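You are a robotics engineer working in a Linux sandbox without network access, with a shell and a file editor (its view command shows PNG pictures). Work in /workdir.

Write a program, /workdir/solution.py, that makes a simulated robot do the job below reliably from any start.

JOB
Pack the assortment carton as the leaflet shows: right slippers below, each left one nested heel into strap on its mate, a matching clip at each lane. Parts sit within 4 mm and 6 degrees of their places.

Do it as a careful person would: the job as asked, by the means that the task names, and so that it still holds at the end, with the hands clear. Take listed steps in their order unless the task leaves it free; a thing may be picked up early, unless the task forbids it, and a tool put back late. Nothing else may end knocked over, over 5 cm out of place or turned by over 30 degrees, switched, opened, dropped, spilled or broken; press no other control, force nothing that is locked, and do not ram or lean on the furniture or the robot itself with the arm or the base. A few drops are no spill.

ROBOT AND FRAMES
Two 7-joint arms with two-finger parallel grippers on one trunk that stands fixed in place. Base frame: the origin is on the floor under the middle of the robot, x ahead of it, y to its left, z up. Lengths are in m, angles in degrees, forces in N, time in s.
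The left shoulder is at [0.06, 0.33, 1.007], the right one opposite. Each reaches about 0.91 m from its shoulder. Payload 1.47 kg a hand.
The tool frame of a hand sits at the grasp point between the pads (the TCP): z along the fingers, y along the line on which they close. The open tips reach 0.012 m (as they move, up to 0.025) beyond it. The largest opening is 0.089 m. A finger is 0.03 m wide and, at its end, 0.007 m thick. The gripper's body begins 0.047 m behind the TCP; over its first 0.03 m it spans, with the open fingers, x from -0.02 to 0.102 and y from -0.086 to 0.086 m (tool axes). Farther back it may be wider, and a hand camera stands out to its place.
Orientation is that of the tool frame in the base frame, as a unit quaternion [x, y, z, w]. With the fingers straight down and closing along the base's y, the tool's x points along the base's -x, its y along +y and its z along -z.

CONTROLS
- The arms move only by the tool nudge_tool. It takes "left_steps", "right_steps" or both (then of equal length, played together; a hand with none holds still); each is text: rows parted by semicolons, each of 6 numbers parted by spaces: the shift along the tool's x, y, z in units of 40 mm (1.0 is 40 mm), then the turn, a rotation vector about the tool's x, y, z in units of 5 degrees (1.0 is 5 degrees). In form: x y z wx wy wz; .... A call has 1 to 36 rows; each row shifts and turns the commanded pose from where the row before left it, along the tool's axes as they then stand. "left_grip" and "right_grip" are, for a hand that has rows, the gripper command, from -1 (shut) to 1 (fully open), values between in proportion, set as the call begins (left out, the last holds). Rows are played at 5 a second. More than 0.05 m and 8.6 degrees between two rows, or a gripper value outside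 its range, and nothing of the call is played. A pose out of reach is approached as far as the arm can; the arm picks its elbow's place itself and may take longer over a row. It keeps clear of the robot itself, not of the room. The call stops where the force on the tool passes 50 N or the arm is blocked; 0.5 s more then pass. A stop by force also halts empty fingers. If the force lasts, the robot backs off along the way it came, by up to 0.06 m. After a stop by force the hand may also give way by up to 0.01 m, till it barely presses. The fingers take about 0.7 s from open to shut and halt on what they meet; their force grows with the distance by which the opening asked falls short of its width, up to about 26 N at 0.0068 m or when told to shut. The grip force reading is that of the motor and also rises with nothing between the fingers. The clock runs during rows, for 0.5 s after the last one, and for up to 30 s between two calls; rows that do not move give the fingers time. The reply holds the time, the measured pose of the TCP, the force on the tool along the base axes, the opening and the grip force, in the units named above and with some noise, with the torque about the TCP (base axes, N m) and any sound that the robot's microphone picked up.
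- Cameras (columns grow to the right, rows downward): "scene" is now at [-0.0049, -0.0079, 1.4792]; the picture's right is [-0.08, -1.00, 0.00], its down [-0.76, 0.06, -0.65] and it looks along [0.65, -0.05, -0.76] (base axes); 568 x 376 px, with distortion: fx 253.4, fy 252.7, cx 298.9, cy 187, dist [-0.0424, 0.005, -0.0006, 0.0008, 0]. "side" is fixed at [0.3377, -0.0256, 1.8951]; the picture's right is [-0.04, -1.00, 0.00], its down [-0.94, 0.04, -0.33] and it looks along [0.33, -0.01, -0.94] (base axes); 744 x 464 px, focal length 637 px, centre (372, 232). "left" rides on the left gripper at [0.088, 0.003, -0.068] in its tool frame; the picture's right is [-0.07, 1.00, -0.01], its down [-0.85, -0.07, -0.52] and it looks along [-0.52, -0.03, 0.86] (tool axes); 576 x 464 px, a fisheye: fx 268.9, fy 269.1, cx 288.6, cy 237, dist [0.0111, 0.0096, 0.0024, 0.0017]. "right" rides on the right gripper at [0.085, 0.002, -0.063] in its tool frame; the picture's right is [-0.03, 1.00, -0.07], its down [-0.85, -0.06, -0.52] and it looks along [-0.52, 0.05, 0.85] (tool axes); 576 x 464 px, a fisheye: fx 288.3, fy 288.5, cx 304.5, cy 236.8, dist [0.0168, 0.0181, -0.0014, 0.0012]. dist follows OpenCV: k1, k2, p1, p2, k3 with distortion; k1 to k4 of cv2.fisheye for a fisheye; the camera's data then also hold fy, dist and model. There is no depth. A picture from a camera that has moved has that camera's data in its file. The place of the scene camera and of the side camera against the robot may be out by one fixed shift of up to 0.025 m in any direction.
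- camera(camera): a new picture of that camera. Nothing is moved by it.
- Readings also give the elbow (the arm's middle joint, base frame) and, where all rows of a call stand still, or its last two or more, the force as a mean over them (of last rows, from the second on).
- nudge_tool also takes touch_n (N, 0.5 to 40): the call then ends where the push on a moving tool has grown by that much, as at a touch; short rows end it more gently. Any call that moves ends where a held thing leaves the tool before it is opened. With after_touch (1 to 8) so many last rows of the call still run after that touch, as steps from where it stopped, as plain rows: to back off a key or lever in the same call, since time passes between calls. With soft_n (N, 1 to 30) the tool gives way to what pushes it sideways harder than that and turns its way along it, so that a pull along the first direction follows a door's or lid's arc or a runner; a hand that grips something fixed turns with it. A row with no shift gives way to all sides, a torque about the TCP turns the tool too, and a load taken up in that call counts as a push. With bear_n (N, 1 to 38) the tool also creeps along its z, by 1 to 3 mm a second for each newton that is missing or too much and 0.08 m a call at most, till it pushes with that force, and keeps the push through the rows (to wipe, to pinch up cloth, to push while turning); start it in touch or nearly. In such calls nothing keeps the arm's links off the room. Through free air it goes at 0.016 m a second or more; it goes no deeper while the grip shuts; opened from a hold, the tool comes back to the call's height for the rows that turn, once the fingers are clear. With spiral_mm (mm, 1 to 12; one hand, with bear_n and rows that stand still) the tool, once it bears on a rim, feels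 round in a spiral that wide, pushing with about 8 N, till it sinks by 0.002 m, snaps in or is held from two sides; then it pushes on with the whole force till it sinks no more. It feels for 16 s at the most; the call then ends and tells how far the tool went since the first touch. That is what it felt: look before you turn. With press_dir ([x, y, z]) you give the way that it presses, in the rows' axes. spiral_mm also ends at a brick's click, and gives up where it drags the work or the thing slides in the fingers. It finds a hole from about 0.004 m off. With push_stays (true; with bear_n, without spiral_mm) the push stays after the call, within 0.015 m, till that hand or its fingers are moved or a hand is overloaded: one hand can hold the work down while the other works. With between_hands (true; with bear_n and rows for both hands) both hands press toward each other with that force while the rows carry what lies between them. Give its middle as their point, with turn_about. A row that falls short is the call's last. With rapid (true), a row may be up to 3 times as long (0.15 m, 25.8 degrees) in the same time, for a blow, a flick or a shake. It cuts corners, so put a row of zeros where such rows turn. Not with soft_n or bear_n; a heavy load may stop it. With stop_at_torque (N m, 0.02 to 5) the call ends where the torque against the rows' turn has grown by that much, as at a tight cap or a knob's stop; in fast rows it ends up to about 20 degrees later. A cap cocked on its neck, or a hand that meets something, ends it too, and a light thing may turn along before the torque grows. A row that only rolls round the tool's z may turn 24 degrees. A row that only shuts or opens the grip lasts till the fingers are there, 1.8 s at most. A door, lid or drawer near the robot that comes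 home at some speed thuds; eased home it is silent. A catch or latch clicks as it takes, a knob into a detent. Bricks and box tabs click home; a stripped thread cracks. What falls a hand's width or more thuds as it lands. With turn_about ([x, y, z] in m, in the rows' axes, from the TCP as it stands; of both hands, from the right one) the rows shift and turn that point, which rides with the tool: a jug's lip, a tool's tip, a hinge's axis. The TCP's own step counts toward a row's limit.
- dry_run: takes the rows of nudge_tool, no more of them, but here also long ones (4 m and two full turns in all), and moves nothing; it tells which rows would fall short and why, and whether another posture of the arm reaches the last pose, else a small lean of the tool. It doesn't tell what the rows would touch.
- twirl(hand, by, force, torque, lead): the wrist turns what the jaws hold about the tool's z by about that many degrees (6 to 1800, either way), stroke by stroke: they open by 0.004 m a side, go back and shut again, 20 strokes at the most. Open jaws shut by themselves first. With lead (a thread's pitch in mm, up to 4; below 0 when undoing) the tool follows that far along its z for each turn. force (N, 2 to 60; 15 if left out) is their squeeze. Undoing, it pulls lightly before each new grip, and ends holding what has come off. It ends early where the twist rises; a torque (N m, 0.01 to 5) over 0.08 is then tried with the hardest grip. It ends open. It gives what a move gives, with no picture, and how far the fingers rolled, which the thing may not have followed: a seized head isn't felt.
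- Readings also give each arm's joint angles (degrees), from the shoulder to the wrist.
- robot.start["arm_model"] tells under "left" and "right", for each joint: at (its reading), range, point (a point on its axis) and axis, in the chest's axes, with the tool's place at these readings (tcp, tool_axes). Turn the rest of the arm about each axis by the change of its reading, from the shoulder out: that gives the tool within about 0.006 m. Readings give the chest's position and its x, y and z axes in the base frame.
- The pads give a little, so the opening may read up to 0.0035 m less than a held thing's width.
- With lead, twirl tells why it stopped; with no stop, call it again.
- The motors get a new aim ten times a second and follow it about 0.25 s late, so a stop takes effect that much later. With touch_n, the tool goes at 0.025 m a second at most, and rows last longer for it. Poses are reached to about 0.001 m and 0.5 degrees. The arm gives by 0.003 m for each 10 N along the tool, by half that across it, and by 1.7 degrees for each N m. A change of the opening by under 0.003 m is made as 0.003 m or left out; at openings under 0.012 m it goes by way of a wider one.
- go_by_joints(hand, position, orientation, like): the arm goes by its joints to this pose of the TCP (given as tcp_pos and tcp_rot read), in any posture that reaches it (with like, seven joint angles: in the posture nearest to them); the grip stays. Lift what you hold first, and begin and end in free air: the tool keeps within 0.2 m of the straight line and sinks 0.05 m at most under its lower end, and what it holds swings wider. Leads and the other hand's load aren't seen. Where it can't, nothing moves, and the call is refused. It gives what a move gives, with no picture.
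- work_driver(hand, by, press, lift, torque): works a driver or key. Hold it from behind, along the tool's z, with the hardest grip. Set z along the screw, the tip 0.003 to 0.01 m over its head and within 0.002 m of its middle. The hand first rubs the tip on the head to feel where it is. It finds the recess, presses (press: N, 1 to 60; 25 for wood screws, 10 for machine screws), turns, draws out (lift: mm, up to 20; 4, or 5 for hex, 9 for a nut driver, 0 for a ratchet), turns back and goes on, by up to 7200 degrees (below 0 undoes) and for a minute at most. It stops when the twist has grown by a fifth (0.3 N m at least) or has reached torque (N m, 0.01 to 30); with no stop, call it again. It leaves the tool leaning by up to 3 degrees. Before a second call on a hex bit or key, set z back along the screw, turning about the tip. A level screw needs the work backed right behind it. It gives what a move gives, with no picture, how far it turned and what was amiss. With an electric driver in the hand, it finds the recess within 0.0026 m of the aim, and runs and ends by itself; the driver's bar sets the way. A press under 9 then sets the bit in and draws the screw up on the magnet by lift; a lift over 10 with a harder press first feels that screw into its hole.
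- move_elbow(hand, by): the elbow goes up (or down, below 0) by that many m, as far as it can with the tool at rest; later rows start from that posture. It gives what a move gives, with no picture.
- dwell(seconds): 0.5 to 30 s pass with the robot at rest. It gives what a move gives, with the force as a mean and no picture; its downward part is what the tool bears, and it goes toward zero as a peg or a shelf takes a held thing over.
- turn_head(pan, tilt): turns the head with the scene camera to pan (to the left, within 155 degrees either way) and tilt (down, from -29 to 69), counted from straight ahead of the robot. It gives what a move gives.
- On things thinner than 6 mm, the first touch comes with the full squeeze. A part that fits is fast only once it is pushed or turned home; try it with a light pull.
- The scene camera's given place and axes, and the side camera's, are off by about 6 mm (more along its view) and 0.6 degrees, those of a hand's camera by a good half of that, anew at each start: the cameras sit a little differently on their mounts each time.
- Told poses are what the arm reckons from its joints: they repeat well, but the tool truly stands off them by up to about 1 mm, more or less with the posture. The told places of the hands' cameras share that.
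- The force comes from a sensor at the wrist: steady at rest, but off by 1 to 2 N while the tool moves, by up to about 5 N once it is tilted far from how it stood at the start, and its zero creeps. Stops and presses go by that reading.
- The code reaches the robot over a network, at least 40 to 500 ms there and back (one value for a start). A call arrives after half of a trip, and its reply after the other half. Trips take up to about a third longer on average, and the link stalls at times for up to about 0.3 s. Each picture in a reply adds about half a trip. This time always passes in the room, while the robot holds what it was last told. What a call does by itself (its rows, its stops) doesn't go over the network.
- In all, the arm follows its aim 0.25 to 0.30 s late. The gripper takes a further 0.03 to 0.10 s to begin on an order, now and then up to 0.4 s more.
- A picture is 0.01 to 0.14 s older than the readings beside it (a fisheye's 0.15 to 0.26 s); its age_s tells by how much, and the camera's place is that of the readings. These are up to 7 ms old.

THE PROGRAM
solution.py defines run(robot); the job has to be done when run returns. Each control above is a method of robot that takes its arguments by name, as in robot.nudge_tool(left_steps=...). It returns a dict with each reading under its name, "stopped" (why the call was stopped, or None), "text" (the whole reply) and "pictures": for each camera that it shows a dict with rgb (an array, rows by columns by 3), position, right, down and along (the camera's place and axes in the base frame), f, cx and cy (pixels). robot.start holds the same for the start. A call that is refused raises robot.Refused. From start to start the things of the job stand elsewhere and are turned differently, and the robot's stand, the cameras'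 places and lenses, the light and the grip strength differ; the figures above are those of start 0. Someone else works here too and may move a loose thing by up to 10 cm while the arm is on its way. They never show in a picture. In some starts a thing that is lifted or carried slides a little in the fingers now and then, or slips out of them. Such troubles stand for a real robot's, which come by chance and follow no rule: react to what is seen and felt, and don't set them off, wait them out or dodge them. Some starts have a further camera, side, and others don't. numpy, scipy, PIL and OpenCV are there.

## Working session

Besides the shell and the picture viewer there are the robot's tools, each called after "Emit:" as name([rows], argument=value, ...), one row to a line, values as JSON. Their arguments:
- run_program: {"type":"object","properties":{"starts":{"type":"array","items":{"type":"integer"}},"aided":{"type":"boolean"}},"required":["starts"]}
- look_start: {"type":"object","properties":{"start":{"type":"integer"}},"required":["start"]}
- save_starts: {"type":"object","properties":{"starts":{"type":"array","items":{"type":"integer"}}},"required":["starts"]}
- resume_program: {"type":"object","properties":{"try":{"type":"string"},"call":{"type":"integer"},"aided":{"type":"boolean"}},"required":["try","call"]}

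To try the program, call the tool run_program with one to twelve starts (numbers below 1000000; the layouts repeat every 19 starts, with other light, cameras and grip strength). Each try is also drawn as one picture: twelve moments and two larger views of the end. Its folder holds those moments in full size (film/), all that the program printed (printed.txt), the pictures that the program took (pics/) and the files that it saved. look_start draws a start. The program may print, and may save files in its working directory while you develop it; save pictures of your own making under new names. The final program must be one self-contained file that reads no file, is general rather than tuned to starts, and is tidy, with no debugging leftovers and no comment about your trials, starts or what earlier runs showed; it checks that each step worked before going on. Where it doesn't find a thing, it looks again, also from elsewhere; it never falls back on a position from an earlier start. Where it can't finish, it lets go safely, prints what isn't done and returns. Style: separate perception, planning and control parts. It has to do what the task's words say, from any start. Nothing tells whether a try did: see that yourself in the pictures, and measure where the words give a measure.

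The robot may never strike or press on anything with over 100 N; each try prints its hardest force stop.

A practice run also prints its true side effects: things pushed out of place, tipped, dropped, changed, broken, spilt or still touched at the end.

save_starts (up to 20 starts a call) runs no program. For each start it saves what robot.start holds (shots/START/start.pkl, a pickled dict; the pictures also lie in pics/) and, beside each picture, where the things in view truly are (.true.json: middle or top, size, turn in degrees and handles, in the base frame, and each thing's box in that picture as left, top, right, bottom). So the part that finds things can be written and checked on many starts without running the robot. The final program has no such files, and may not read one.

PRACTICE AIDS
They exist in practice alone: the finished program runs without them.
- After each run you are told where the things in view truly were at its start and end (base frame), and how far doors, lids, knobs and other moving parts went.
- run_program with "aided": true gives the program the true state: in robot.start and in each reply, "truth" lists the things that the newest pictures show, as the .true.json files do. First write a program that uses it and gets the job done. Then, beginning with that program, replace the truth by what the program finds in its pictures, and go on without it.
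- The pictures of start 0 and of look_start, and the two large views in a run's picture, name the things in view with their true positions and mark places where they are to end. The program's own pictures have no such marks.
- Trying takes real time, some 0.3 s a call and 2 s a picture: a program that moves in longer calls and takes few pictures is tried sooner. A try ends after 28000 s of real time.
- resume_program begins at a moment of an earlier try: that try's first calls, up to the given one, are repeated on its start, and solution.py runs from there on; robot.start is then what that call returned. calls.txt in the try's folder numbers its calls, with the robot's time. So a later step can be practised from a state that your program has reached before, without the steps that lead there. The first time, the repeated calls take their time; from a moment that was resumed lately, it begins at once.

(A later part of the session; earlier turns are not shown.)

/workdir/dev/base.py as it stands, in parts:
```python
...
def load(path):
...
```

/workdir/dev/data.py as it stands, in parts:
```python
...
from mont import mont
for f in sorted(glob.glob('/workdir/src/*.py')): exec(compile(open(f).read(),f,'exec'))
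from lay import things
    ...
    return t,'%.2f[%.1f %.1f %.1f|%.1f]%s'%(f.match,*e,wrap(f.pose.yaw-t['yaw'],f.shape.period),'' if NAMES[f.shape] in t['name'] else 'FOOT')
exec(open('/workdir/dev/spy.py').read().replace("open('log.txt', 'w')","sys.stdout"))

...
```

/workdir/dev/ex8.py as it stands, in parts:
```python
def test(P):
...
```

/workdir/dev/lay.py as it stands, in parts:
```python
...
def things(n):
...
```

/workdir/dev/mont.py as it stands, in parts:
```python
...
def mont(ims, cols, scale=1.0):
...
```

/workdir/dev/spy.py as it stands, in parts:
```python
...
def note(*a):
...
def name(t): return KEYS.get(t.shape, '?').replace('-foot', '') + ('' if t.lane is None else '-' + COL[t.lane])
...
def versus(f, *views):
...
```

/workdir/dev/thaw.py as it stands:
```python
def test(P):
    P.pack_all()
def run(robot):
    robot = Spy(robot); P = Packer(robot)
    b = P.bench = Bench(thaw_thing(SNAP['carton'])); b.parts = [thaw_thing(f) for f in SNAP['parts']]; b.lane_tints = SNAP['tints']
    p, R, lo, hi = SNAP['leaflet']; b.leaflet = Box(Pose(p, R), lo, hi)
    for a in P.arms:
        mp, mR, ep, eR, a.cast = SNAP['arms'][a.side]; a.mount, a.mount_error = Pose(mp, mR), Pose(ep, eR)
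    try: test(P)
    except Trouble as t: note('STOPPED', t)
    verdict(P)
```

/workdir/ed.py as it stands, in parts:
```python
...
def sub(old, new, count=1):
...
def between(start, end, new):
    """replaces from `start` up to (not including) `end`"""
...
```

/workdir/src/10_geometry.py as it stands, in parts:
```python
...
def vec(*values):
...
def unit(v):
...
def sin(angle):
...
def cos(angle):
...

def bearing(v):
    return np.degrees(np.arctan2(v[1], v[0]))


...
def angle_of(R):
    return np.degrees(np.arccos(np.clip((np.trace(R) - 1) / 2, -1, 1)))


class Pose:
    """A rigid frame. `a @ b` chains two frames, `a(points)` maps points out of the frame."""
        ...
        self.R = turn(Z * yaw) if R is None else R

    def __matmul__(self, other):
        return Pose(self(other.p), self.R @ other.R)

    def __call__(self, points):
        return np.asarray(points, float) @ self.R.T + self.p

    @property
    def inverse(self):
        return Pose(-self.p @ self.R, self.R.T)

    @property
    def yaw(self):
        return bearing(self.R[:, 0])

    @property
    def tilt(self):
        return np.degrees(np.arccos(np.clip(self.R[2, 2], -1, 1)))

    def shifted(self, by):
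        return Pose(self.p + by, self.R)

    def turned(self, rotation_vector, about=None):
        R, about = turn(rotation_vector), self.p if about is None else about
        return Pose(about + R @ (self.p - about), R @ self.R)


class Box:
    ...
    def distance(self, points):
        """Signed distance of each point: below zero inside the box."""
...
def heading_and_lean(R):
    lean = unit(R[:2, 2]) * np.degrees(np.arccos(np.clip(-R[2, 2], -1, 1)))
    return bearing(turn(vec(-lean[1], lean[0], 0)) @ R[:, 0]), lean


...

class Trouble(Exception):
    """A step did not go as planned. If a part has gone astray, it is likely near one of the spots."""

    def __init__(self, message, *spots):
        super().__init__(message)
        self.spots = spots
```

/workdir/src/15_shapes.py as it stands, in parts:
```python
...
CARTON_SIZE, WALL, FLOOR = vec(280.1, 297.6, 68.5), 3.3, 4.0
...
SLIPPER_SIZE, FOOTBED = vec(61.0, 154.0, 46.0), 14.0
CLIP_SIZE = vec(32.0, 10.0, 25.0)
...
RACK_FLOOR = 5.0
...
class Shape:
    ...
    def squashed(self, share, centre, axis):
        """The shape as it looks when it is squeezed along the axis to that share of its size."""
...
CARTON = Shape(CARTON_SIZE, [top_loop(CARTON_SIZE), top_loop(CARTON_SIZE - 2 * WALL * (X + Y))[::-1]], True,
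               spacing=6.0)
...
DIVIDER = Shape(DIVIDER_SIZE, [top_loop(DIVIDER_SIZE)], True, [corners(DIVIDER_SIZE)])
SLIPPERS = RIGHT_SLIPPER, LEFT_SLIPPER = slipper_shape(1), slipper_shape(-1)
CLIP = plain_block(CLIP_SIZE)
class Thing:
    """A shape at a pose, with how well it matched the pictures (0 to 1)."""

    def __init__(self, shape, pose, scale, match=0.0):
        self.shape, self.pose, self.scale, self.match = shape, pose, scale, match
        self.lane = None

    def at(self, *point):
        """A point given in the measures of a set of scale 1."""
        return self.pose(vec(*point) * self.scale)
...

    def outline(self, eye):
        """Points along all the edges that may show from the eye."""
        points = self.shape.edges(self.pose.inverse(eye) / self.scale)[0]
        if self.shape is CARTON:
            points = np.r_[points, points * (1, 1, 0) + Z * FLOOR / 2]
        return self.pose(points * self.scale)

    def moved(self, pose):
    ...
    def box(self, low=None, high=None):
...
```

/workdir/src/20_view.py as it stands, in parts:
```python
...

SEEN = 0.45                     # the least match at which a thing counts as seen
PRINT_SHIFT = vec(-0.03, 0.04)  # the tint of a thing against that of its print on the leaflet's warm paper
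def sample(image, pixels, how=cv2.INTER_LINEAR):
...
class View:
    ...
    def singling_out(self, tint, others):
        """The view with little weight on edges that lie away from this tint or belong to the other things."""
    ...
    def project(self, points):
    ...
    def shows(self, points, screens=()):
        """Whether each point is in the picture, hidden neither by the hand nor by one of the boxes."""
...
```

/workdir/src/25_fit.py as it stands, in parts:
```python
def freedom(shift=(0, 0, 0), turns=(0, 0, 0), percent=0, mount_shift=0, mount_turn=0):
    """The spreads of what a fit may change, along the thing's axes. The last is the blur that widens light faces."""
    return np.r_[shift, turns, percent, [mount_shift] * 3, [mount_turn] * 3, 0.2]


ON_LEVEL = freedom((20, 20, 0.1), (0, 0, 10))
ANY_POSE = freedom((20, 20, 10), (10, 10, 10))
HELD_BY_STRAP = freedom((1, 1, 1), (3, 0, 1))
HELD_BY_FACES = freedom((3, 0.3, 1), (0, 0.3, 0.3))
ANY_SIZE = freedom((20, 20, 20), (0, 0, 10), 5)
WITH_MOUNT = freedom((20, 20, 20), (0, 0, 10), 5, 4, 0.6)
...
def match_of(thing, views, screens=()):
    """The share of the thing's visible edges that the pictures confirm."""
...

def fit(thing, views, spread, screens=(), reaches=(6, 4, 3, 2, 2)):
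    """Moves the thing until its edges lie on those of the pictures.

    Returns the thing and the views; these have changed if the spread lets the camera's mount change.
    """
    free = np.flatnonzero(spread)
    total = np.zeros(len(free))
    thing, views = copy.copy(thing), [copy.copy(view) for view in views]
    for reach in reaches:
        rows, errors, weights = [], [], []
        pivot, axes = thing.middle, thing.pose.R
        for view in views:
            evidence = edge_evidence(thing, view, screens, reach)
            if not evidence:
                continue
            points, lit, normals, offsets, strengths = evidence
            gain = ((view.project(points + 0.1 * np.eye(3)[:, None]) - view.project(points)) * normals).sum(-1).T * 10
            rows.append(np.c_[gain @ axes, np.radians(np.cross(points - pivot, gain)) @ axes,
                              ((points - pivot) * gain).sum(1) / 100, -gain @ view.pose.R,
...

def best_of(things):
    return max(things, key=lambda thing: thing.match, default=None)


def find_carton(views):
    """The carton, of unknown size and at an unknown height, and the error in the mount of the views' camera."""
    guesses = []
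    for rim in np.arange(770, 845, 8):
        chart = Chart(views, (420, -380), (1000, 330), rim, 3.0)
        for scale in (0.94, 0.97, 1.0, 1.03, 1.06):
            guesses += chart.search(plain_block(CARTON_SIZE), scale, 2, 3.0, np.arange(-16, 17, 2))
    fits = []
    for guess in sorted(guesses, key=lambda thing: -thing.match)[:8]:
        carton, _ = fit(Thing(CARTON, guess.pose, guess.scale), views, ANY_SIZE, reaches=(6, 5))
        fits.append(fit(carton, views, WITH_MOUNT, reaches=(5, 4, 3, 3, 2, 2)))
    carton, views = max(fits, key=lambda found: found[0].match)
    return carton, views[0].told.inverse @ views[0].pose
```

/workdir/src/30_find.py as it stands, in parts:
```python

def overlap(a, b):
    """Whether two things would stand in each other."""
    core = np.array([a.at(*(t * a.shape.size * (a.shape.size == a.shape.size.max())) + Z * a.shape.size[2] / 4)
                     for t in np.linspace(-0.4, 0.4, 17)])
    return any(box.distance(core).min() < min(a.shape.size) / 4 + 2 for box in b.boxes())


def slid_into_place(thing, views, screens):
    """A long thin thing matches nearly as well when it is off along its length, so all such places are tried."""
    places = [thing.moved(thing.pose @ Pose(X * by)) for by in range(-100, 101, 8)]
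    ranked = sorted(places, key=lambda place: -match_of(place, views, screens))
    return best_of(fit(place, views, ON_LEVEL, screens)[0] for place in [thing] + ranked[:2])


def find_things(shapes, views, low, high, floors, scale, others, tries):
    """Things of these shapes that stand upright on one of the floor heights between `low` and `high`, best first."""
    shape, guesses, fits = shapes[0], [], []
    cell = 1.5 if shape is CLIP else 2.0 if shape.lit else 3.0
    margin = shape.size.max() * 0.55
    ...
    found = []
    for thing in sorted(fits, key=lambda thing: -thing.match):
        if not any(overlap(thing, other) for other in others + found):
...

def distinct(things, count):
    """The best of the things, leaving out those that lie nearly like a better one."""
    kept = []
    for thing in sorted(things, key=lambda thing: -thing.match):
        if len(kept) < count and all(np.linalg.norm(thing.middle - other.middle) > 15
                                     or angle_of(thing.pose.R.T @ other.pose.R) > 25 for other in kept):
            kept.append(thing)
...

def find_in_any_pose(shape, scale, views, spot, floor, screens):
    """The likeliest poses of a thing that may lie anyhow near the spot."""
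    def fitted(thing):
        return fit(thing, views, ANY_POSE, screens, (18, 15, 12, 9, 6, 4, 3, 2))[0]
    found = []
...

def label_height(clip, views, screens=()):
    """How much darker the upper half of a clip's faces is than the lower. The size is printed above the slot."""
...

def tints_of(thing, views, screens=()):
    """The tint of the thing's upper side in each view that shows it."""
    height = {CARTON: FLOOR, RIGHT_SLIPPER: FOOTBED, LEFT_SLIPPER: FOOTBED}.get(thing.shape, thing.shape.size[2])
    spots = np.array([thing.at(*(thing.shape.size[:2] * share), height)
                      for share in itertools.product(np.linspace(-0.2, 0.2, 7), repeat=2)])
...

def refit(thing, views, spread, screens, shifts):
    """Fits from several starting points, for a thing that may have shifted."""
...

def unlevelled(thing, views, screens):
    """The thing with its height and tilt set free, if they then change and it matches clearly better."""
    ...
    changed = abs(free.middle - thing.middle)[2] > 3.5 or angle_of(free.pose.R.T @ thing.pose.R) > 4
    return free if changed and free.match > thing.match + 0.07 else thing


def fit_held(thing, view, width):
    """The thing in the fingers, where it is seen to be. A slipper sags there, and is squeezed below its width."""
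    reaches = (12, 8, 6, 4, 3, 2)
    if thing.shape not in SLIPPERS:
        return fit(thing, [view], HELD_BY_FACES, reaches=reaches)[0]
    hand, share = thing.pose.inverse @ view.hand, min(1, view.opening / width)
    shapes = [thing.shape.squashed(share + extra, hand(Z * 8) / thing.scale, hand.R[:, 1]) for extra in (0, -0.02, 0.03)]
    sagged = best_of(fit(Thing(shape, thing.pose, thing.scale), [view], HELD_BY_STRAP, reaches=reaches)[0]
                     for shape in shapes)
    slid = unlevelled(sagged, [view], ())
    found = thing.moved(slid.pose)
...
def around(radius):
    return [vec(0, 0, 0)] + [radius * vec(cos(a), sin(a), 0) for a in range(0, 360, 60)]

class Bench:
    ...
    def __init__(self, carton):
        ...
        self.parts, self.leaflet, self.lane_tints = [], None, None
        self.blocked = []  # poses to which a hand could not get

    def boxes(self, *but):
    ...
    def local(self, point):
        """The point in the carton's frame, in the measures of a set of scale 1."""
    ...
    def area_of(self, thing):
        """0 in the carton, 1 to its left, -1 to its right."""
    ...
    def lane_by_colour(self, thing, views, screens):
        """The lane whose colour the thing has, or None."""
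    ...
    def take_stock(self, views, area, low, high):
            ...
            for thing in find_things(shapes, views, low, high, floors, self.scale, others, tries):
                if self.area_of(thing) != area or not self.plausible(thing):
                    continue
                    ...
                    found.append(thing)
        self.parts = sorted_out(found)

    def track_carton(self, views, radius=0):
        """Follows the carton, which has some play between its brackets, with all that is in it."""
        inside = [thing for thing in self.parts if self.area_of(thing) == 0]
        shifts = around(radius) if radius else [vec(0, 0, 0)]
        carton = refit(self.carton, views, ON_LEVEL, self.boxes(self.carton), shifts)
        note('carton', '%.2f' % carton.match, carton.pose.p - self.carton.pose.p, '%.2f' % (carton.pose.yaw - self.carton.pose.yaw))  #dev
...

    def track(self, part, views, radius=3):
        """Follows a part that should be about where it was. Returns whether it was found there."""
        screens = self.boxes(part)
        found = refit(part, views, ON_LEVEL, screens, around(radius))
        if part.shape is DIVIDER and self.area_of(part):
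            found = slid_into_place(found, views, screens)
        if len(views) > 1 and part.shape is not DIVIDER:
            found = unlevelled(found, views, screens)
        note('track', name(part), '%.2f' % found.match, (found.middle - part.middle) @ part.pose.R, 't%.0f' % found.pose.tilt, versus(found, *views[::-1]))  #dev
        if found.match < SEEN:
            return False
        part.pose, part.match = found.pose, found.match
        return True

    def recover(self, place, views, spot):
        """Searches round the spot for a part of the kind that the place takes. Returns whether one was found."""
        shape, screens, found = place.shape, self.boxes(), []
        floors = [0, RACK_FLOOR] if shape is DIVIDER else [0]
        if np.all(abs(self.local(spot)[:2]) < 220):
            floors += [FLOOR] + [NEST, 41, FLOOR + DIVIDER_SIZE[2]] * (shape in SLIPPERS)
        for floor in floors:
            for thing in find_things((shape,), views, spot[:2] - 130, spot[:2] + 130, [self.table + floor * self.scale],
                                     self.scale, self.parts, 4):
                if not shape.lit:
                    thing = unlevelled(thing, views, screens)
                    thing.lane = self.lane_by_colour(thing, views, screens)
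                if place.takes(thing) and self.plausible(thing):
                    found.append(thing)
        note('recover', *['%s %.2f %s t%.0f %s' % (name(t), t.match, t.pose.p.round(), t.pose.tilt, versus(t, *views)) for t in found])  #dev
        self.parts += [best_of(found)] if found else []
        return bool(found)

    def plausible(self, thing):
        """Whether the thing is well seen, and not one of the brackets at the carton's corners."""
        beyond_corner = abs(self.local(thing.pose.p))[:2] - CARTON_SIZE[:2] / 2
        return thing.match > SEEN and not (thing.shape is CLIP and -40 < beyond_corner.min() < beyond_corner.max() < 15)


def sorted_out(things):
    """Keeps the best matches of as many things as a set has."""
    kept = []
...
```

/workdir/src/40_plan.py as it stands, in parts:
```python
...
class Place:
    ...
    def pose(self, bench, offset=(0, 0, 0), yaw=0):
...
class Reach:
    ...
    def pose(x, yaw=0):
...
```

```bash
cd /workdir && cat dev/ex8.py; cut -c1-200 runs/025_start107/log.txt | head -50; cat dev/t7.py
```

```text
def test(P):
    b=P.bench; s=b.scale
    place=next(p for p in P.places if p.shape is RIGHT_SLIPPER and P.part_for(p) and in_line(b,P.part_for(p),p) and not p.filled(b,ROUGHLY)); part=P.part_for(place); arm=P.nearest_arm(place.pose(b).p)
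    bias=[None]
    def truth():
        t=true_of(part,arm.look().truth); pose=Pose(vec(*t['centre'])*1e3,yaw=t['yaw'])@Pose((0,1.0,-23*s))
        if bias[0] is None: bias[0]=part.pose.p-pose.p
        part.pose=pose.shifted(bias[0]); return '(%.1f %.1f %.1f)'%(*(b.local(part.pose.p)-place.point)[:2],wrap(part.pose.yaw-place.pose(b).yaw))
    def push(pose,w,x,z,lean): return pose@at_tips(vec(x,STRAP_REAR*s-(15-(44*s-z)*sin(lean))/cos(lean),z),hand_rotation(90,(0,lean)),w)
    def pull(pose,lean,y=53.5,z=22): return pose@at_tips(vec(0,y,z)*s+15*vec(0,cos(lean),sin(lean))+Y*4*sin(lean),hand_rotation(90,(0,lean)),20)
    truth()
    for k,(w,x,z,lean) in enumerate([(20,-.7,29,20),(20,-3,29,20),(20,2,29,20),(6,0,29,20),(32,0,29,20),(20,0,29,12),(20,0,35,20),(20,0,29,30),(12,0,29,20),(38,0,27,20)]):
        a=(w,x,z,lean); out=[]
        start=push(part.pose@Pose(-Y*14),*a); P.fly(arm,start.shifted(Z*60),w); out.append(truth()); arm.feel(push(part.pose@Pose(-Y*14),*a),4); arm.feel(push(part.pose,*a),4)
        for back in (30,12,0):
            arm.feel(push(place.pose(b)@Pose(-Y*back),*a),5); out.append(truth())
        arm.go(arm.pose.shifted(-12*b.carton.pose.R[:,0]),step=6); P.rise(arm,35)
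        along=(b.local(part.pose.p)-place.point)[0]; y,zz=((53.5,22),(46,27))[k%2]
        st=pull(part.pose@Pose(Y*min(3,88.6*s-along-(y*s+28)-1.5)),30,y,zz); arm.go(st@Pose(-Z*32),grip=20,settle=3); short=arm.feel(st,4); out.append('| %.0f'%short)
        for back in (0,15,48):
            arm.feel(pull(place.pose(b,(-back,(back>20)*(2,-2,0)[k%3],0),(back>20)*(3,3,-3,-3)[k%4]),30,y,zz),5); out.append(truth())
        P.rise(arm,40); note('R',a,*out)
304|633 R (20, -0.7, 29, 20) (-63.9 0.0 1.1) (-27.4 -1.4 2.1) (-10.0 -0.6 3.1) (2.2 -0.4 4.1) | 1 (1.2 -0.3 4.1) (-14.2 -2.3 6.1) (-46.9 -4.0 10.1)
324|659 felt [0.9 -0.4 1.2] [-0.1 -0.2 -0.2] 1 False
326|660 R (20, -3, 29, 20) (-47.9 -4.0 10.1) (-27.2 0.5 -0.9) (-10.0 0.4 -1.9) (3.2 -0.5 0.1) | 1 (1.2 -0.4 0.1) (-12.2 -2.5 1.1) (-43.8 -3.3 4.1)
347|685 R (20, 2, 29, 20) (-44.8 -3.3 4.1) (-29.4 -1.2 5.1) (-10.0 -0.5 6.1) (1.1 -1.3 7.1) | 0 (0.1 -1.2 6.1) (-13.3 -3.3 8.1) (-47.0 -6.1 8.1)
368|710 R (6, 0, 29, 20) (-48.0 -5.0 8.1) (-31.4 -1.1 4.1) (-12.1 -0.4 3.1) (0.2 -0.2 3.1) | 1 (-1.9 -1.1 3.1) (-13.2 -2.4 4.1) (-42.8 -3.4 5.1)
389|734 R (32, 0, 29, 20) (-42.8 -3.4 5.1) (-28.0 4.7 0.1) (-12.6 6.6 -3.9) (-0.4 5.8 -3.9) | 1 (-1.5 5.8 -3.9) (-15.8 4.8 -1.9) (-49.6 1.1 2.1)
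410|758 R (20, 0, 29, 12) (-49.6 1.1 2.1) (-28.3 -0.3 3.1) (-12.1 -1.4 3.1) (1.2 -0.3 3.1) | 1 (-0.9 -1.2 2.1) (-12.1 -1.4 3.1) (-44.7 -2.2 7.1)
431|782 R (20, 0, 35, 20) (-44.7 -2.2 7.1) (-29.1 2.8 3.1) (-12.7 5.6 -2.9) (-1.5 5.8 -4.9) | 1 (-2.5 5.9 -3.9) (-15.8 4.8 -2.9) (-48.5 2.0 0.1)
452|810 R (20, 0, 29, 30) (-48.5 2.0 0.1) (-28.3 -0.3 3.1) (-9.0 0.4 3.1) (2.3 1.7 4.1) | 0 (-2.0 -2.1 3.1) (-14.2 -2.3 3.1) (-44.1 -8.4 4.1)
473|835 R (12, 0, 29, 20) (-44.1 -8.4 4.1) (-29.5 -2.3 1.1) (-11.1 -1.5 1.1) (0.0 -2.3 1.1) | 1 (0.0 -2.3 1.1) (-14.3 -3.3 5.1) (-48.1 -6.0 7.1)
477|842 felt [11.4 0.8 -31. ] [-0.1 0.2 0.1] 1 True
480|845 felt [-0.6 0.3 -23.3] [-0.3 0.1 -0.2] 2 True
482|848 felt [-15.3 8.2 -28.7] [1.5 0.2 -4.5] 1 True
485|850 felt [-31.6 8.1 -34.3] [0.9 -0. -3.3] 1 True
488|852 felt [-42.7 8.8 -38.8] [0.8 -0.4 -2.4] 1 True
500|866 R (38, 0, 27, 20) (-48.1 -6.0 7.1) (-46.0 -6.2 6.1) (-45.0 -6.3 6.1) (-45.0 -6.3 6.1) | 1 (-48.1 -6.0 7.1) (-48.1 -6.0 7.1) (-49.1 -6.0 7.1)
502|869 VERDICT FAIL 122.73 real 581s
   piece [-2.1 -2.3 -0.1] d3.1 a0.1
   piece [-4.2 -1.8 -0.1] d4.6 a0.1 BAD
   divider [-4. -1.3 0.5] d4.2 a0.1 BAD
   divider [-3.1 -1.5 0.5] d3.5 a0.1
   divider [-4.2 -1.6 0.5] d4.5 a0.1 BAD
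   right-pink [-48.3 -4.9 -0.1] d48.5 a7.1 BAD
   right-green [131.9 -420.9 -4.1] d441.1 a92.1 BAD
   right-blue [-86.7 -379.8 -4.1] d389.6 a84.9 BAD
   right-white [-67.1 481. -4.1] d485.7 a95.9 BAD
   left-pink [-101.4 296.7 -20.8] d314.2 a117.1 BAD
   left-green [191.2 367.1 -20.8] d414.5 a101.1 BAD
   left-blue [75.3 -377.5 -20.8] d385.5 a90.9 BAD
   left-white [101.8 479.8 -20.8] d490.9 a86.1 BAD
   clip-pink [310.6 -346.7 -51.5] d468.3 a84.1 BAD
   clip-green [34.8 -350.7 -51.5] d356.2 a81.1 BAD
   clip-blue [144. -278.8 -51.5] d318.0 a61.1 BAD
   clip-white own d216.9 a75.5 BAD
import sys; sys.path.insert(0,'/workdir/dev')
from cases import *
cv2.setNumThreads(1); ims=[]
for i,(run,n,place,vs,spot,t) in enumerate(c for c in cases('02[24]*') if c[1] in (297,300,446,326) and c[5] and c[5]['tilt']>8):
    if i%2!=int(sys.argv[1]): continue
    b=bench_of(run,n); b.parts=[p for p in b.parts if not place.takes(p)]; t0=time.time()
    ws=[v.singling_out(b.lane_tints[place.lane],[p for p in b.parts if p.lane==place.lane]) for v in vs]; spot=spot+Z*35
    for k in range(3):
        if k==2: spot=vec(*t['centre'])*1e3
        G=distinct(guesses_in_any_pose(place.shape,b.scale,ws,spot,b.table),4)
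        F=sorted(find_in_any_pose(place.shape,b.scale,ws,spot,b.table,()),key=lambda f:-f.match); f=F[0]; spot=f.middle
        print(n,['%.2f/%.0f'%(x.match,x.pose.tilt) for x in G],['%.2f/%.0f'%(x.match,x.pose.tilt) for x in distinct(F,3)],'%.2f'%match_of(f,ws,b.boxes()),t and (t['tilt'],(vec(*t['centre'])*1e3-f.middle).round()))
    ims+=[crop(v,[f],f.middle,90,1.25) for v in vs]
pickle.dump(ims,open('/tmp/ims%s'%sys.argv[1],'wb'))
```

```bash
cd /workdir && python - <<'E'
import glob,json,collections
c=collections.Counter()
for f in glob.glob('shots/*/pics/*scene.true.json'):
    d=json.load(open(f)); d=d if isinstance(d,list) else d.get('things',d)
    for t in d: c[t['name']]+=1
print(c)
E
cat dev/fake.py dev/lay.py dev/mont.py | head -80; python - <<'E'
import sys; sys.path.insert(0,'/workdir/dev')
import cv2,glob
from mont import mont
fs=[f for n in (0,2,5,6,11,13,18,3,4,7,8,9) for f in glob.glob(f'/workdir/shots/{n}/pics/*side.png')][:4]
print(fs)
cv2.imwrite('/workdir/v/a.png',mont([cv2.imread(f) for f in fs],2,0.85))
E
```

```text
Counter({'card divider': 81, 'slotted end piece': 54, 'small pink right-foot slipper': 27, 'small pink left-foot slipper': 27, 'pink size clip': 27, 'small green right-foot slipper': 27, 'small green left-foot slipper': 27, 'green size clip': 27, 'small blue right-foot slipper': 27, 'small blue left-foot slipper': 27, 'blue size clip': 27, 'small white right-foot slipper': 27, 'small white left-foot slipper': 27})
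from data import *
class A:
    def __init__(s,sign): s.sign=sign; s.reach=Reach(sign); s.side='left' if sign>0 else 'right'
ARMS=[A(-1),A(1)]
def fake(n):
    T=things(n); e=[t for t in T if 'piece' in t['name']]; d=[t for t in T if 'divider' in t['name']]
    s=max(e[0]['size'])/0.290; table=e[0]['centre'][2]*1e3-23*s
    y=500*(max(t['centre'][1] for t in e)+min(t['centre'][1] for t in d))
    b=Bench(Thing(CARTON,Pose((698,y,table)),s)); b.leaflet=Box(Pose((940,y-150,table+66),np.c_[vec(0,-1,0),vec(.55,0,.835),vec(-.835,0,.55)]),(-390,-75,-12),(68,270,2))
    for t in T:
        for shape,k in KEYS.items():
            if k in t['name']:
                p=Thing(shape,Pose(vec(*t['centre'])*1e3-Z*shape.size[2]*s/2,yaw=t['yaw']),s,1); p.lane=next((i for i,c in enumerate(COL) if c in t['name']),None); b.parts.append(p)
    return b
if __name__=='__main__':
  for n in map(int,sys.argv[1:]):
    b=fake(n); out=[]; done=[]
    for place in packing_list():
        c=[p for p in b.parts if place.takes(p) and p not in done]
        if not c: continue
        part=min(c,key=lambda p:place.error(b,p)[0]); done.append(part)
        for k in range(4):
            carry=direct_carry(b,ARMS,part,place) or (staging_carry(b,ARMS,part,place) if part.shape in SLIPPERS else None)
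            if carry or part.shape not in SLIPPERS: break
            d=dragging_carry(b,ARMS[b.area_of(part)>0],part)
            if not d: break
            g=b.carton.pose@d.goal; out.append('drag l%d c%d'%(d.grasp.lean,d.cost)); part.pose=g
        if not carry: out.append('NONE %s%s y%d'%(name(part),part.pose.p[:2].round(),part.pose.yaw))
        elif carry.goal.p[2]>56: out.append('%s%d/%d'%('T' if carry.grasp.width>70 else 'S',carry.grasp.lean,carry.cost))
        elif carry.cost>60: out.append('%s l%d c%d'%(name(part),carry.grasp.lean,carry.cost))
        part.pose=place.pose(b)
    print(n,'%.3f'%b.scale,*out,sep='|')
import sys,json,glob; sys.path.insert(0,'/workdir/dev')
import numpy as np
from scipy.spatial.transform import Rotation as Rot
def things(n):
    out={}
    for f in glob.glob(f'/workdir/shots/{n}/pics/*.true.json'):
        for t in json.load(open(f))['things']: out[(t['name'],tuple(t['centre']))]=t
    return list(out.values())
def slack(p,z,S):
    d=p-0.247*z-S; a=d@z; r=np.linalg.norm(d-a*z); return 0.649-np.hypot(a,r-0.076)
if __name__=='__main__':
  for n in range(19):
    o=[]
    for t in things(n):
        c=np.array(t['centre']); c[2]=t['foot_top_z'][0]; S=np.array([.06,.33*np.sign(c[1]),1.007]); Y=Rot.from_euler('z',t['yaw'],degrees=True).as_matrix()
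        if t['tilt']: o.append('TILT '+t['name'])
        if 'slipper' in t['name'] or 'clip' in t['name']:
            sl='slipper' in t['name']; u=Y[:,0]*np.sign(Y[:,0]@(c-S))
            for a in range(0,56,5):
                s,k=np.sin(np.radians(a)),np.cos(np.radians(a)); z=u*s-[0,0,k]
                tip=c+Y@[0,.0315,.016]+u*.015*k*min(1,a/25)+[0,0,.015*s] if sl else c+[0,0,.004+.015*s]
                m=slack(tip-z*.023,z,S)
                if m>.006: break
            if a>20: o.append((t['name'].split()[1][0]+t['name'].split()[2][0].upper() if sl else 'clip')+'%d'%a+('(%.0f,yaw%d)'%(m*1e3,t['yaw']) if m<.006 else ''))
    print(n,*o)
import cv2, numpy as np, sys
def mont(ims, cols, scale=1.0):
    h=max(i.shape[0] for i in ims); w=max(i.shape[1] for i in ims)
    rows=(len(ims)+cols-1)//cols
    M=np.zeros((rows*h,cols*w,3),np.uint8)
    for k,i in enumerate(ims):
        if i.ndim==2: i=cv2.cvtColor(i,cv2.COLOR_GRAY2BGR)
        M[(k//cols)*h:(k//cols)*h+i.shape[0],(k%cols)*w:(k%cols)*w+i.shape[1]]=i
    if scale!=1: M=cv2.resize(M,None,fx=scale,fy=scale,interpolation=cv2.INTER_AREA if scale<1 else cv2.INTER_CUBIC)
    return M
if __name__=='__main__':
    out,cols,scale=sys.argv[1],int(sys.argv[2]),float(sys.argv[3])
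    cv2.imwrite(out,mont([cv2.imread(f) for f in sys.argv[4:]],cols,scale))
['/workdir/shots/0/pics/000_side.png', '/workdir/shots/2/pics/000_side.png', '/workdir/shots/5/pics/000_side.png', '/workdir/shots/6/pics/000_side.png']
```

View /workdir/v/a.png

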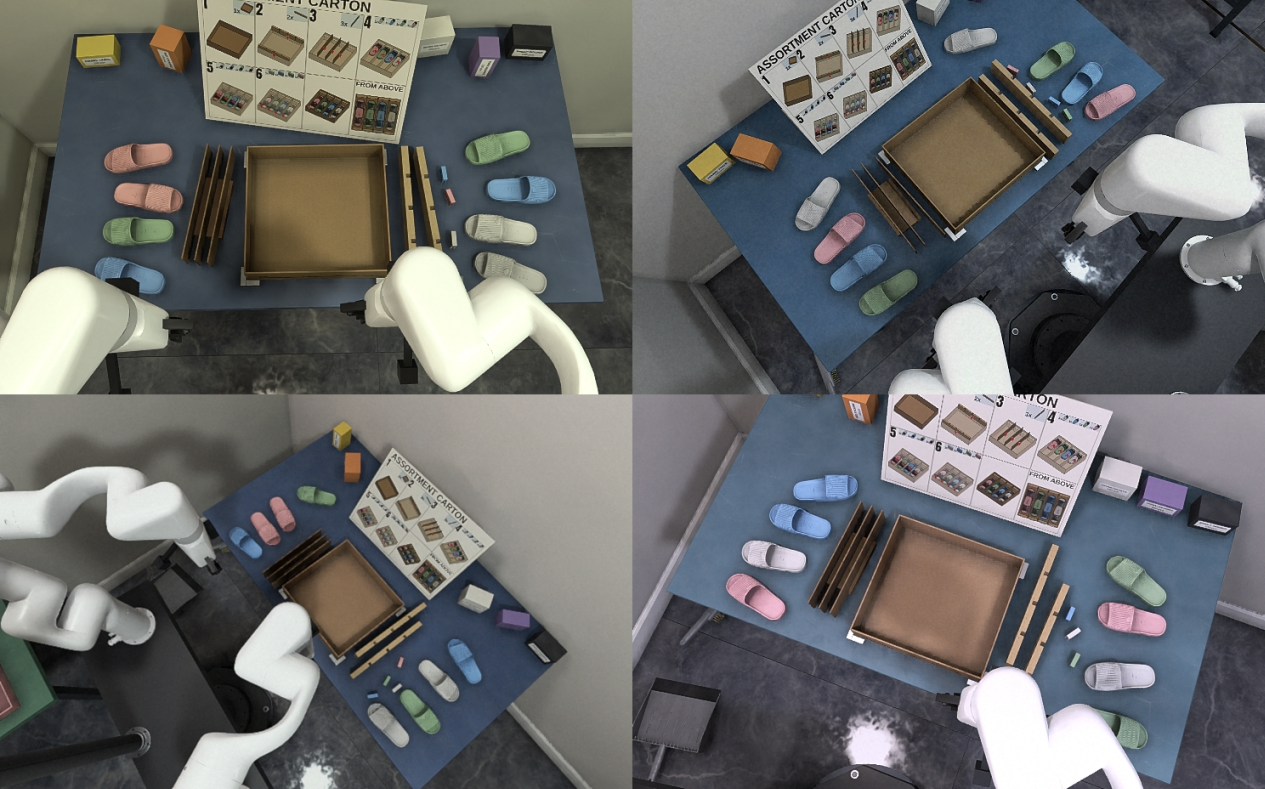

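```bash
cd /workdir && cp -r src old/src_v2 && (python dev/fake.py 0 1 2 3 4 5 6 7 8 9 > /tmp/fake_a.txt & python dev/fake.py 10 11 12 13 14 15 16 17 18 > /tmp/fake_b.txt; wait; cat /tmp/fake_a.txt /tmp/fake_b.txt > /tmp/fake_v2.txt; cat /tmp/fake_v2.txt)
python - <<'E'
import sys; sys.path.insert(0,'/workdir')
from ed import *
# geometry
sub('''def bearing(v):''','''def arccos(value):
    return np.degrees(np.arccos(np.clip(value, -1, 1)))


def toward(angle):
    return vec(cos(angle), sin(angle), 0)


def bearing(v):''')
sub("return np.degrees(np.arccos(np.clip((np.trace(R) - 1) / 2, -1, 1)))","return arccos((np.trace(R) - 1) / 2)")
sub("return np.degrees(np.arccos(np.clip(self.R[2, 2], -1, 1)))","return arccos(self.R[2, 2])")
sub("unit(R[:2, 2]) * np.degrees(np.arccos(np.clip(-R[2, 2], -1, 1)))","unit(R[:2, 2]) * arccos(-R[2, 2])")
between("class Trouble(Exception):",None,'''class Trouble(Exception):
    """A step did not go as planned."""


class Slip(Trouble):
    """The load has left the fingers, somewhere between the two ends of a move."""

    def __init__(self, *ends):
        super().__init__('the part has slipped out of the fingers')
        self.ends = ends
''')
# shapes
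sub('''    def __init__(self, shape, pose, scale, match=0.0):
        self.shape, self.pose, self.scale, self.match = shape, pose, scale, match
        self.lane = None
''','''    def __init__(self, shape, pose, scale, match=0.0, lane=None):
        self.shape, self.pose, self.scale, self.match, self.lane = shape, pose, scale, match, lane
''')
sub('''"""A shape at a pose, with how well it matched the pictures (0 to 1)."""''','''"""A shape at a pose, with how well it matched the pictures (0 to 1) and the lane that its colour belongs to."""''')
sub('''    def outline(self, eye):''','''    @property
    def lowest(self):
        return self.pose(np.concatenate(self.shape.solids) * self.scale)[:, 2].min()

    @property
    def spine(self):
        """Points along its length, well within it."""
        size = self.shape.size
        return self.pose((np.outer(np.linspace(-0.4, 0.4, 61), size * (size == size.max()))
                          + Z * (8 if self.shape in SLIPPERS else size[2] / 2)) * self.scale)

    def outline(self, eye):''')
# fit
sub('''"""The spreads of what a fit may change, along the thing's axes. The last is the blur that widens light faces."""''','''"""The spreads of what a fit may change. The last is the blur that widens light faces."""''')
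sub('''HELD_BY_STRAP = freedom((1, 1, 1), (3, 0, 1))
HELD_BY_FACES = freedom((3, 0.3, 1), (0, 0.3, 0.3))
''','''SAGGING = freedom((1, 1, 1), (3, 0, 1))
''')
sub('''reaches=(6, 4, 3, 2, 2)):
    """Moves the thing until its edges lie on those of the pictures.
''','''reaches=(6, 4, 3, 2, 2), axes=np.eye(3)):
    """Moves the thing along and about the axes until its edges lie on those of the pictures.
''')
sub("pivot, axes = thing.middle, thing.pose.R","pivot = thing.middle")
# find
between("def overlap(a, b):","def slid_into_place",'''def overlap(a, b):
    """Whether two things would stand in each other."""
    return any(box.distance(a.spine).min() < min(a.shape.size) / 4 + 2 for box in b.boxes())


''')
sub('''def distinct(things, count):
    """The best of the things, leaving out those that lie nearly like a better one."""
    kept = []
    for thing in sorted(things, key=lambda thing: -thing.match):
        if len(kept) < count and all(np.linalg.norm(thing.middle - other.middle) > 15
                                     or angle_of(thing.pose.R.T @ other.pose.R) > 25 for other in kept):''','''def distinct(things, count, distance=15, angle=25):
    """The best of the things, leaving out those that lie nearly like a better one."""
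    kept = []
    for thing in ranked(things):
        if len(kept) < count and all(np.linalg.norm(thing.middle - other.middle) > distance
                                     or angle_of(thing.pose.R.T @ other.pose.R) > angle for other in kept):''')
sub('''def best_of(things):
    return max(things, key=lambda thing: thing.match, default=None)
''','''def ranked(things):
    return sorted(things, key=lambda thing: -thing.match)


def best_of(things):
    return ranked(things)[0]
''')
sub("sorted(guesses, key=lambda thing: -thing.match)","ranked(guesses)",2)
sub("sorted(fits, key=lambda thing: -thing.match)","ranked(fits)")
sub("for thing in sorted(things, key=lambda thing: -thing.match):","for thing in ranked(things):")
sub('''    ranked = sorted(places, key=lambda place: -match_of(place, views, screens))
    return best_of(fit(place, views, ON_LEVEL, screens)[0] for place in [thing] + ranked[:2])''','''    places.sort(key=lambda place: -match_of(place, views, screens))
    return best_of(fit(place, views, ON_LEVEL, screens)[0] for place in [thing] + places[:2])''')
sub("def find_in_any_pose(shape, scale, views, spot, floor, screens):","def find_in_any_pose(shape, scale, views, spot, floor):")
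sub("return fit(thing, views, ANY_POSE, screens, (18, 15, 12, 9, 6, 4, 3, 2))[0]","return fit(thing, views, ANY_POSE, reaches=(18, 15, 12, 9, 6, 4, 3, 2))[0]")
between("def label_height(","def tints_of",'''def slot_darkness(clip, views, screens):
    """How much darker the clip's end faces are where the slot should be than at the other end of its height."""
    votes, weights = [0.0], [0.05]
    for view, end in itertools.product(views, (-1, 1)):
        points = np.array([[clip.at(end * CLIP_SIZE[0] / 2, 0, z + up) for up in range(6)] for z in (2.5, 17.5)])
        facing = end * unit(clip.pose.inverse(view.pose.p))[0]
        if facing > 0.3 and view.shows(points, screens).all():
            slot, back = np.log(sample(view.image, view.project(points)).mean((1, 2)) + 4)
            votes.append(back - slot)
            weights.append(facing)
    return np.average(votes, weights=weights)


''')
sub('''    """The tint of the thing's upper side in each view that shows it."""
    height = {CARTON: FLOOR, RIGHT_SLIPPER: FOOTBED, LEFT_SLIPPER: FOOTBED}.get(thing.shape, thing.shape.size[2])
''','''    """The thing's tint in each view that shows it."""
    height = {CARTON: FLOOR, CLIP: 0.8 * CLIP_SIZE[2]}.get(thing.shape, FOOTBED)
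''')
sub("return free if changed and free.match > thing.match + 0.07 else thing","return free if changed and free.match > thing.match + (0.2 if thing.shape.lit else 0.07) else thing")
between("def fit_held(","    slid = unlevelled",'''def fit_held(thing, view, width):
    """The slipper in the fingers, where it is seen to be. It sags there, and is squeezed below its width."""
    hand, share = thing.pose.inverse @ view.hand, min(1, view.opening / width)
    shapes = [thing.shape.squashed(share + more, hand(Z * 8) / thing.scale, hand.R[:, 1]) for more in (0, -0.02, 0.03)]
    sagged = best_of(fit(Thing(shape, thing.pose, thing.scale), [view], SAGGING, (), (12, 8, 6, 4, 3, 2),
                         thing.pose.R)[0] for shape in shapes)
''')
sub('''    return [vec(0, 0, 0)] + [radius * vec(cos(a), sin(a), 0) for a in range(0, 360, 60)]''','''    return [vec(0, 0, 0)] + [radius * toward(angle) for angle in range(0, 360, 60) if radius]''')
sub('''        shifts = around(radius) if radius else [vec(0, 0, 0)]
        carton = refit(self.carton, views, ON_LEVEL, self.boxes(self.carton), shifts)''','''        carton = refit(self.carton, views, self.boxes(self.carton), radius)''')
between("def refit(","def unlevelled",'''def refit(thing, views, screens, radius):
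    """Fits a thing that may have shifted by about the radius on its level."""
    return best_of(fit(thing.moved(thing.pose.shifted(by)), views, ON_LEVEL, screens)[0] for by in around(radius))


''')
sub('''        self.blocked = []  # poses to which a hand could not get
''','''        self.spots = []    # where the table has borne parts
        self.blocked = []  # poses at which a hand has failed
        x, y, _ = CARTON_SIZE / 2
        self.fixtures = [carton.box(*np.sort(vec((x - 28, y - 28, 0), (x + 15, y + 15, 14)) * (i, j, 1), axis=0))
                         for i, j in itertools.product((-1, 1), repeat=2)]  # the corner brackets; later the rack too
''')
sub('''        self.parts = sorted_out(found)
''','''        self.parts = sorted_out(found)
        for part in self.parts:
            if self.area_of(part) == area and part.shape is not DIVIDER:
                self.spots += [np.r_[point[:2], self.table] for point in part.spine[10::20]]
            elif self.area_of(part) == area and part.lowest > self.table + RACK_FLOOR / 2:
                self.fixtures.append(part.box((-85, -13.5, -RACK_FLOOR), (85, 13.5, 15)))
''')
sub("if self.area_of(thing) != area or not self.plausible(thing):","if self.area_of(thing) != area or thing.match < SEEN or thing.shape is CLIP and self.at_fixture(thing):")
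between("    def track(self, part","def sorted_out",'''    def track(self, part, views, radius=3):
        """Follows a part that should be about where it was. Returns whether it was found there."""
        screens, thin = self.boxes(part), part.shape is DIVIDER
        found = refit(part, views, screens, 0 if thin and not self.area_of(part) else radius)
        if thin and self.area_of(part):
            found = slid_into_place(found, views, screens)
        if len(views) > 1 and not thin:
            found = unlevelled(found, views, screens)
        note('track', name(part), '%.2f' % found.match, (found.middle - part.middle) @ part.pose.R, 't%.0f' % found.pose.tilt, versus(found, *views[::-1]))  #dev
        if found.match < self.least_match(found):
            return False
        part.pose, part.match = found.pose, found.match
        return True

    def least_match(self, thing):
        """Card shows only faintly against the carton."""
        return FAINT if thing.shape.lit and not self.area_of(thing) else SEEN

    def at_fixture(self, thing):
        return any(box.distance(thing.pose.p) < 3 for box in self.fixtures)

    def has_room(self, thing):
        """Whether the thing would be clear of the table and of all known things."""
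        solids = self.carton.boxes() + [part.boxes()[0] for part in self.parts]
        return thing.lowest > self.table - 5 and all(box.distance(thing.spine).min() > 1.5 for box in solids)

    def candidates(self, guess, views):
        """Where a missing part may be, in any pose, near the place that is guessed."""
        shape, spot = guess.shape, guess.middle
        if shape.lit:
            floors = self.table + self.scale * vec(0, RACK_FLOOR)
            found = find_things((shape,), views, spot[:2] - 130, spot[:2] + 130, floors, self.scale,
                                [self.carton] + self.parts, 4)
        else:
            found = []
        found.append(refit(guess, views, self.boxes(), 3))
        alike = [thing for thing in [self.carton] + self.parts if thing.lane == guess.lane]
        singled = [view.singling_out(0 if shape.lit else self.lane_tints[guess.lane], alike) for view in views]
        found += find_in_any_pose(shape, self.scale, singled, spot, self.table)
        found = [Thing(shape, thing.pose, self.scale, thing.match, guess.lane) for thing in found]
        note('cands', name(guess), *['\\n %.2f %s t%.0f%s %s' % (t.match, self.local(t.middle).round(), t.pose.tilt, ' X'[not self.has_room(t)], versus(t, *views)) for t in distinct(found, 4)])  #dev
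        return ranked(thing for thing in found if thing.match > FAINT and self.has_room(thing))

    def settled(self, thing, views):
        """The thing fitted freely, or level on what bears it if it is nearly so."""
        thing, _ = fit(thing, views, ANY_POSE, self.boxes(), (4, 3, 2, 2))
        floors = [0, RACK_FLOOR * (thing.shape is DIVIDER)] if self.area_of(thing) else [FLOOR]
        miss = min(self.scale * vec(*floors) + self.table - thing.pose.p[2], key=abs)
        if thing.pose.tilt < 5 and abs(miss) < 3.5:
            thing, _ = fit(thing.moved(Pose(thing.pose.p + Z * miss, yaw=thing.pose.yaw)), views, ON_LEVEL, self.boxes())
        return thing

    def confirm(self, thing, views):
        """Takes the thing among the parts if it stands a closer test. Returns whether it did."""
        screens = self.boxes()
        thing = self.settled(thing, views)
        if thing.shape is CLIP:
            darkness = slot_darkness(thing, views, screens)
            note('slot %.2f' % darkness)  #dev
            if abs(darkness) < 0.1:
                return False
            if darkness < 0:
                thing = self.settled(thing.moved(thing.pose.turned(180 * thing.pose.R[:, 0], thing.middle)), views)
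        elif thing.shape in SLIPPERS:
            mate = Thing(SLIPPERS[thing.shape is RIGHT_SLIPPER], thing.pose, self.scale)
            if self.settled(mate, views).match > thing.match + 0.05:
                return False
        note('confirm', name(thing), '%.2f' % thing.match, self.local(thing.middle).round(), thing.pose.R[2].round(2), 'y%.0f' % thing.pose.yaw, versus(thing, *views), self.lane_by_colour(thing, views, screens))  #dev
        if thing.match < self.least_match(thing):
            return False
        if not thing.shape.lit and self.lane_by_colour(thing, views, screens) != thing.lane:
            return False
        self.parts.append(thing)
        return True


''')
sub('''SEEN = 0.45                     # the least match at which a thing counts as seen''','''SEEN, FAINT = 0.45, 0.33        # the least matches at which a thing counts as seen, and as possibly seen''')
E
```

```text
0|1.000|T10/53
1|0.983|drag l40 c67|T0/18
2|1.028|piece l0 c145|NONE right-white[ 925. -391.] y-33|T25/29
3|0.983|S45/86
4|0.986|T25/60|T45/72
5|1.003|piece l0 c87|T40/74
6|1.007|T30/50|drag l55 c83|T30/39|T20/23|T5/18
7|1.024|T35/69|T45/64
8|1.024|T40/72|T35/42
9|0.983|T30/72|T25/39
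10|0.993|T45/78|T35/50|T10/19
11|0.972|T35/62|drag l55 c83|T30/50|T10/17
12|0.990|T0/15|T30/55|T0/17|T25/32
13|1.041|T35/45|drag l55 c63|T25/32|T10/23|T5/18
14|1.014|T35/75|S0/23|T30/41
15|1.045|piece l0 c65|T25/34|S45/80
16|1.031|T40/68|T40/55
17|0.990|S45/104|T0/14|S45/77|T15/18
18|1.003|drag l60 c97|T30/43|S45/80Traceback (most recent call last):
  File "<stdin>", line 86, in <module>
  File "/workdir/ed.py", line 4, in sub
    assert len(hits) == 1, (hits, old[:80])
           ^^^^^^^^^^^^^^
AssertionError: (['/workdir/src/25_fit.py', '/workdir/src/30_find.py'], 'sorted(guesses, key=lambda thing: -thing.match)')
```

```bash
cd /workdir && d=$(ls -td /tmp/bash_jobs.*/* | sed -n 2p); ls $d; grep -rl "slot_darkness" /tmp 2>/dev/null | head; cat > ed.py <<'E'
import glob
FILES = lambda: sorted(glob.glob('/workdir/src/*.py')) + ['/workdir/dev/spy.py', '/workdir/dev/thaw.py']
def sub(old, new, count=1):
    hits = [p for p in FILES() if old in open(p).read()]; n = sum(open(p).read().count(old) for p in hits)
    if not n or count and n != count: print('!! FAILED sub', n, repr(old[:90])); return
    for p in hits: s = open(p).read(); open(p, 'w').write(s.replace(old, new))
def between(start, end, new):
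    """replaces from `start` up to (not including) `end`"""
    hits = [p for p in FILES() if start in open(p).read()]; s = open(hits[0]).read() if hits else ''
    if len(hits) != 1 or s.count(start) != 1 or end and end not in s[s.index(start) + len(start):]:
        print('!! FAILED between', hits, repr(start[:90])); open('/tmp/failed_%d.txt' % len(new), 'w').write(new); print('   saved /tmp/failed_%d.txt' % len(new)); return
    a = s.index(start); b = s.index(end, a + len(start)) if end else len(s)
    open(hits[0], 'w').write(s[:a] + new + s[b:])
E
```

```text
__pycache__
ats
build
dev
ed.py
gr
lg
old
pics
resume
runs
seg
shots
sm
solution.py
src
start0
stats
v
```

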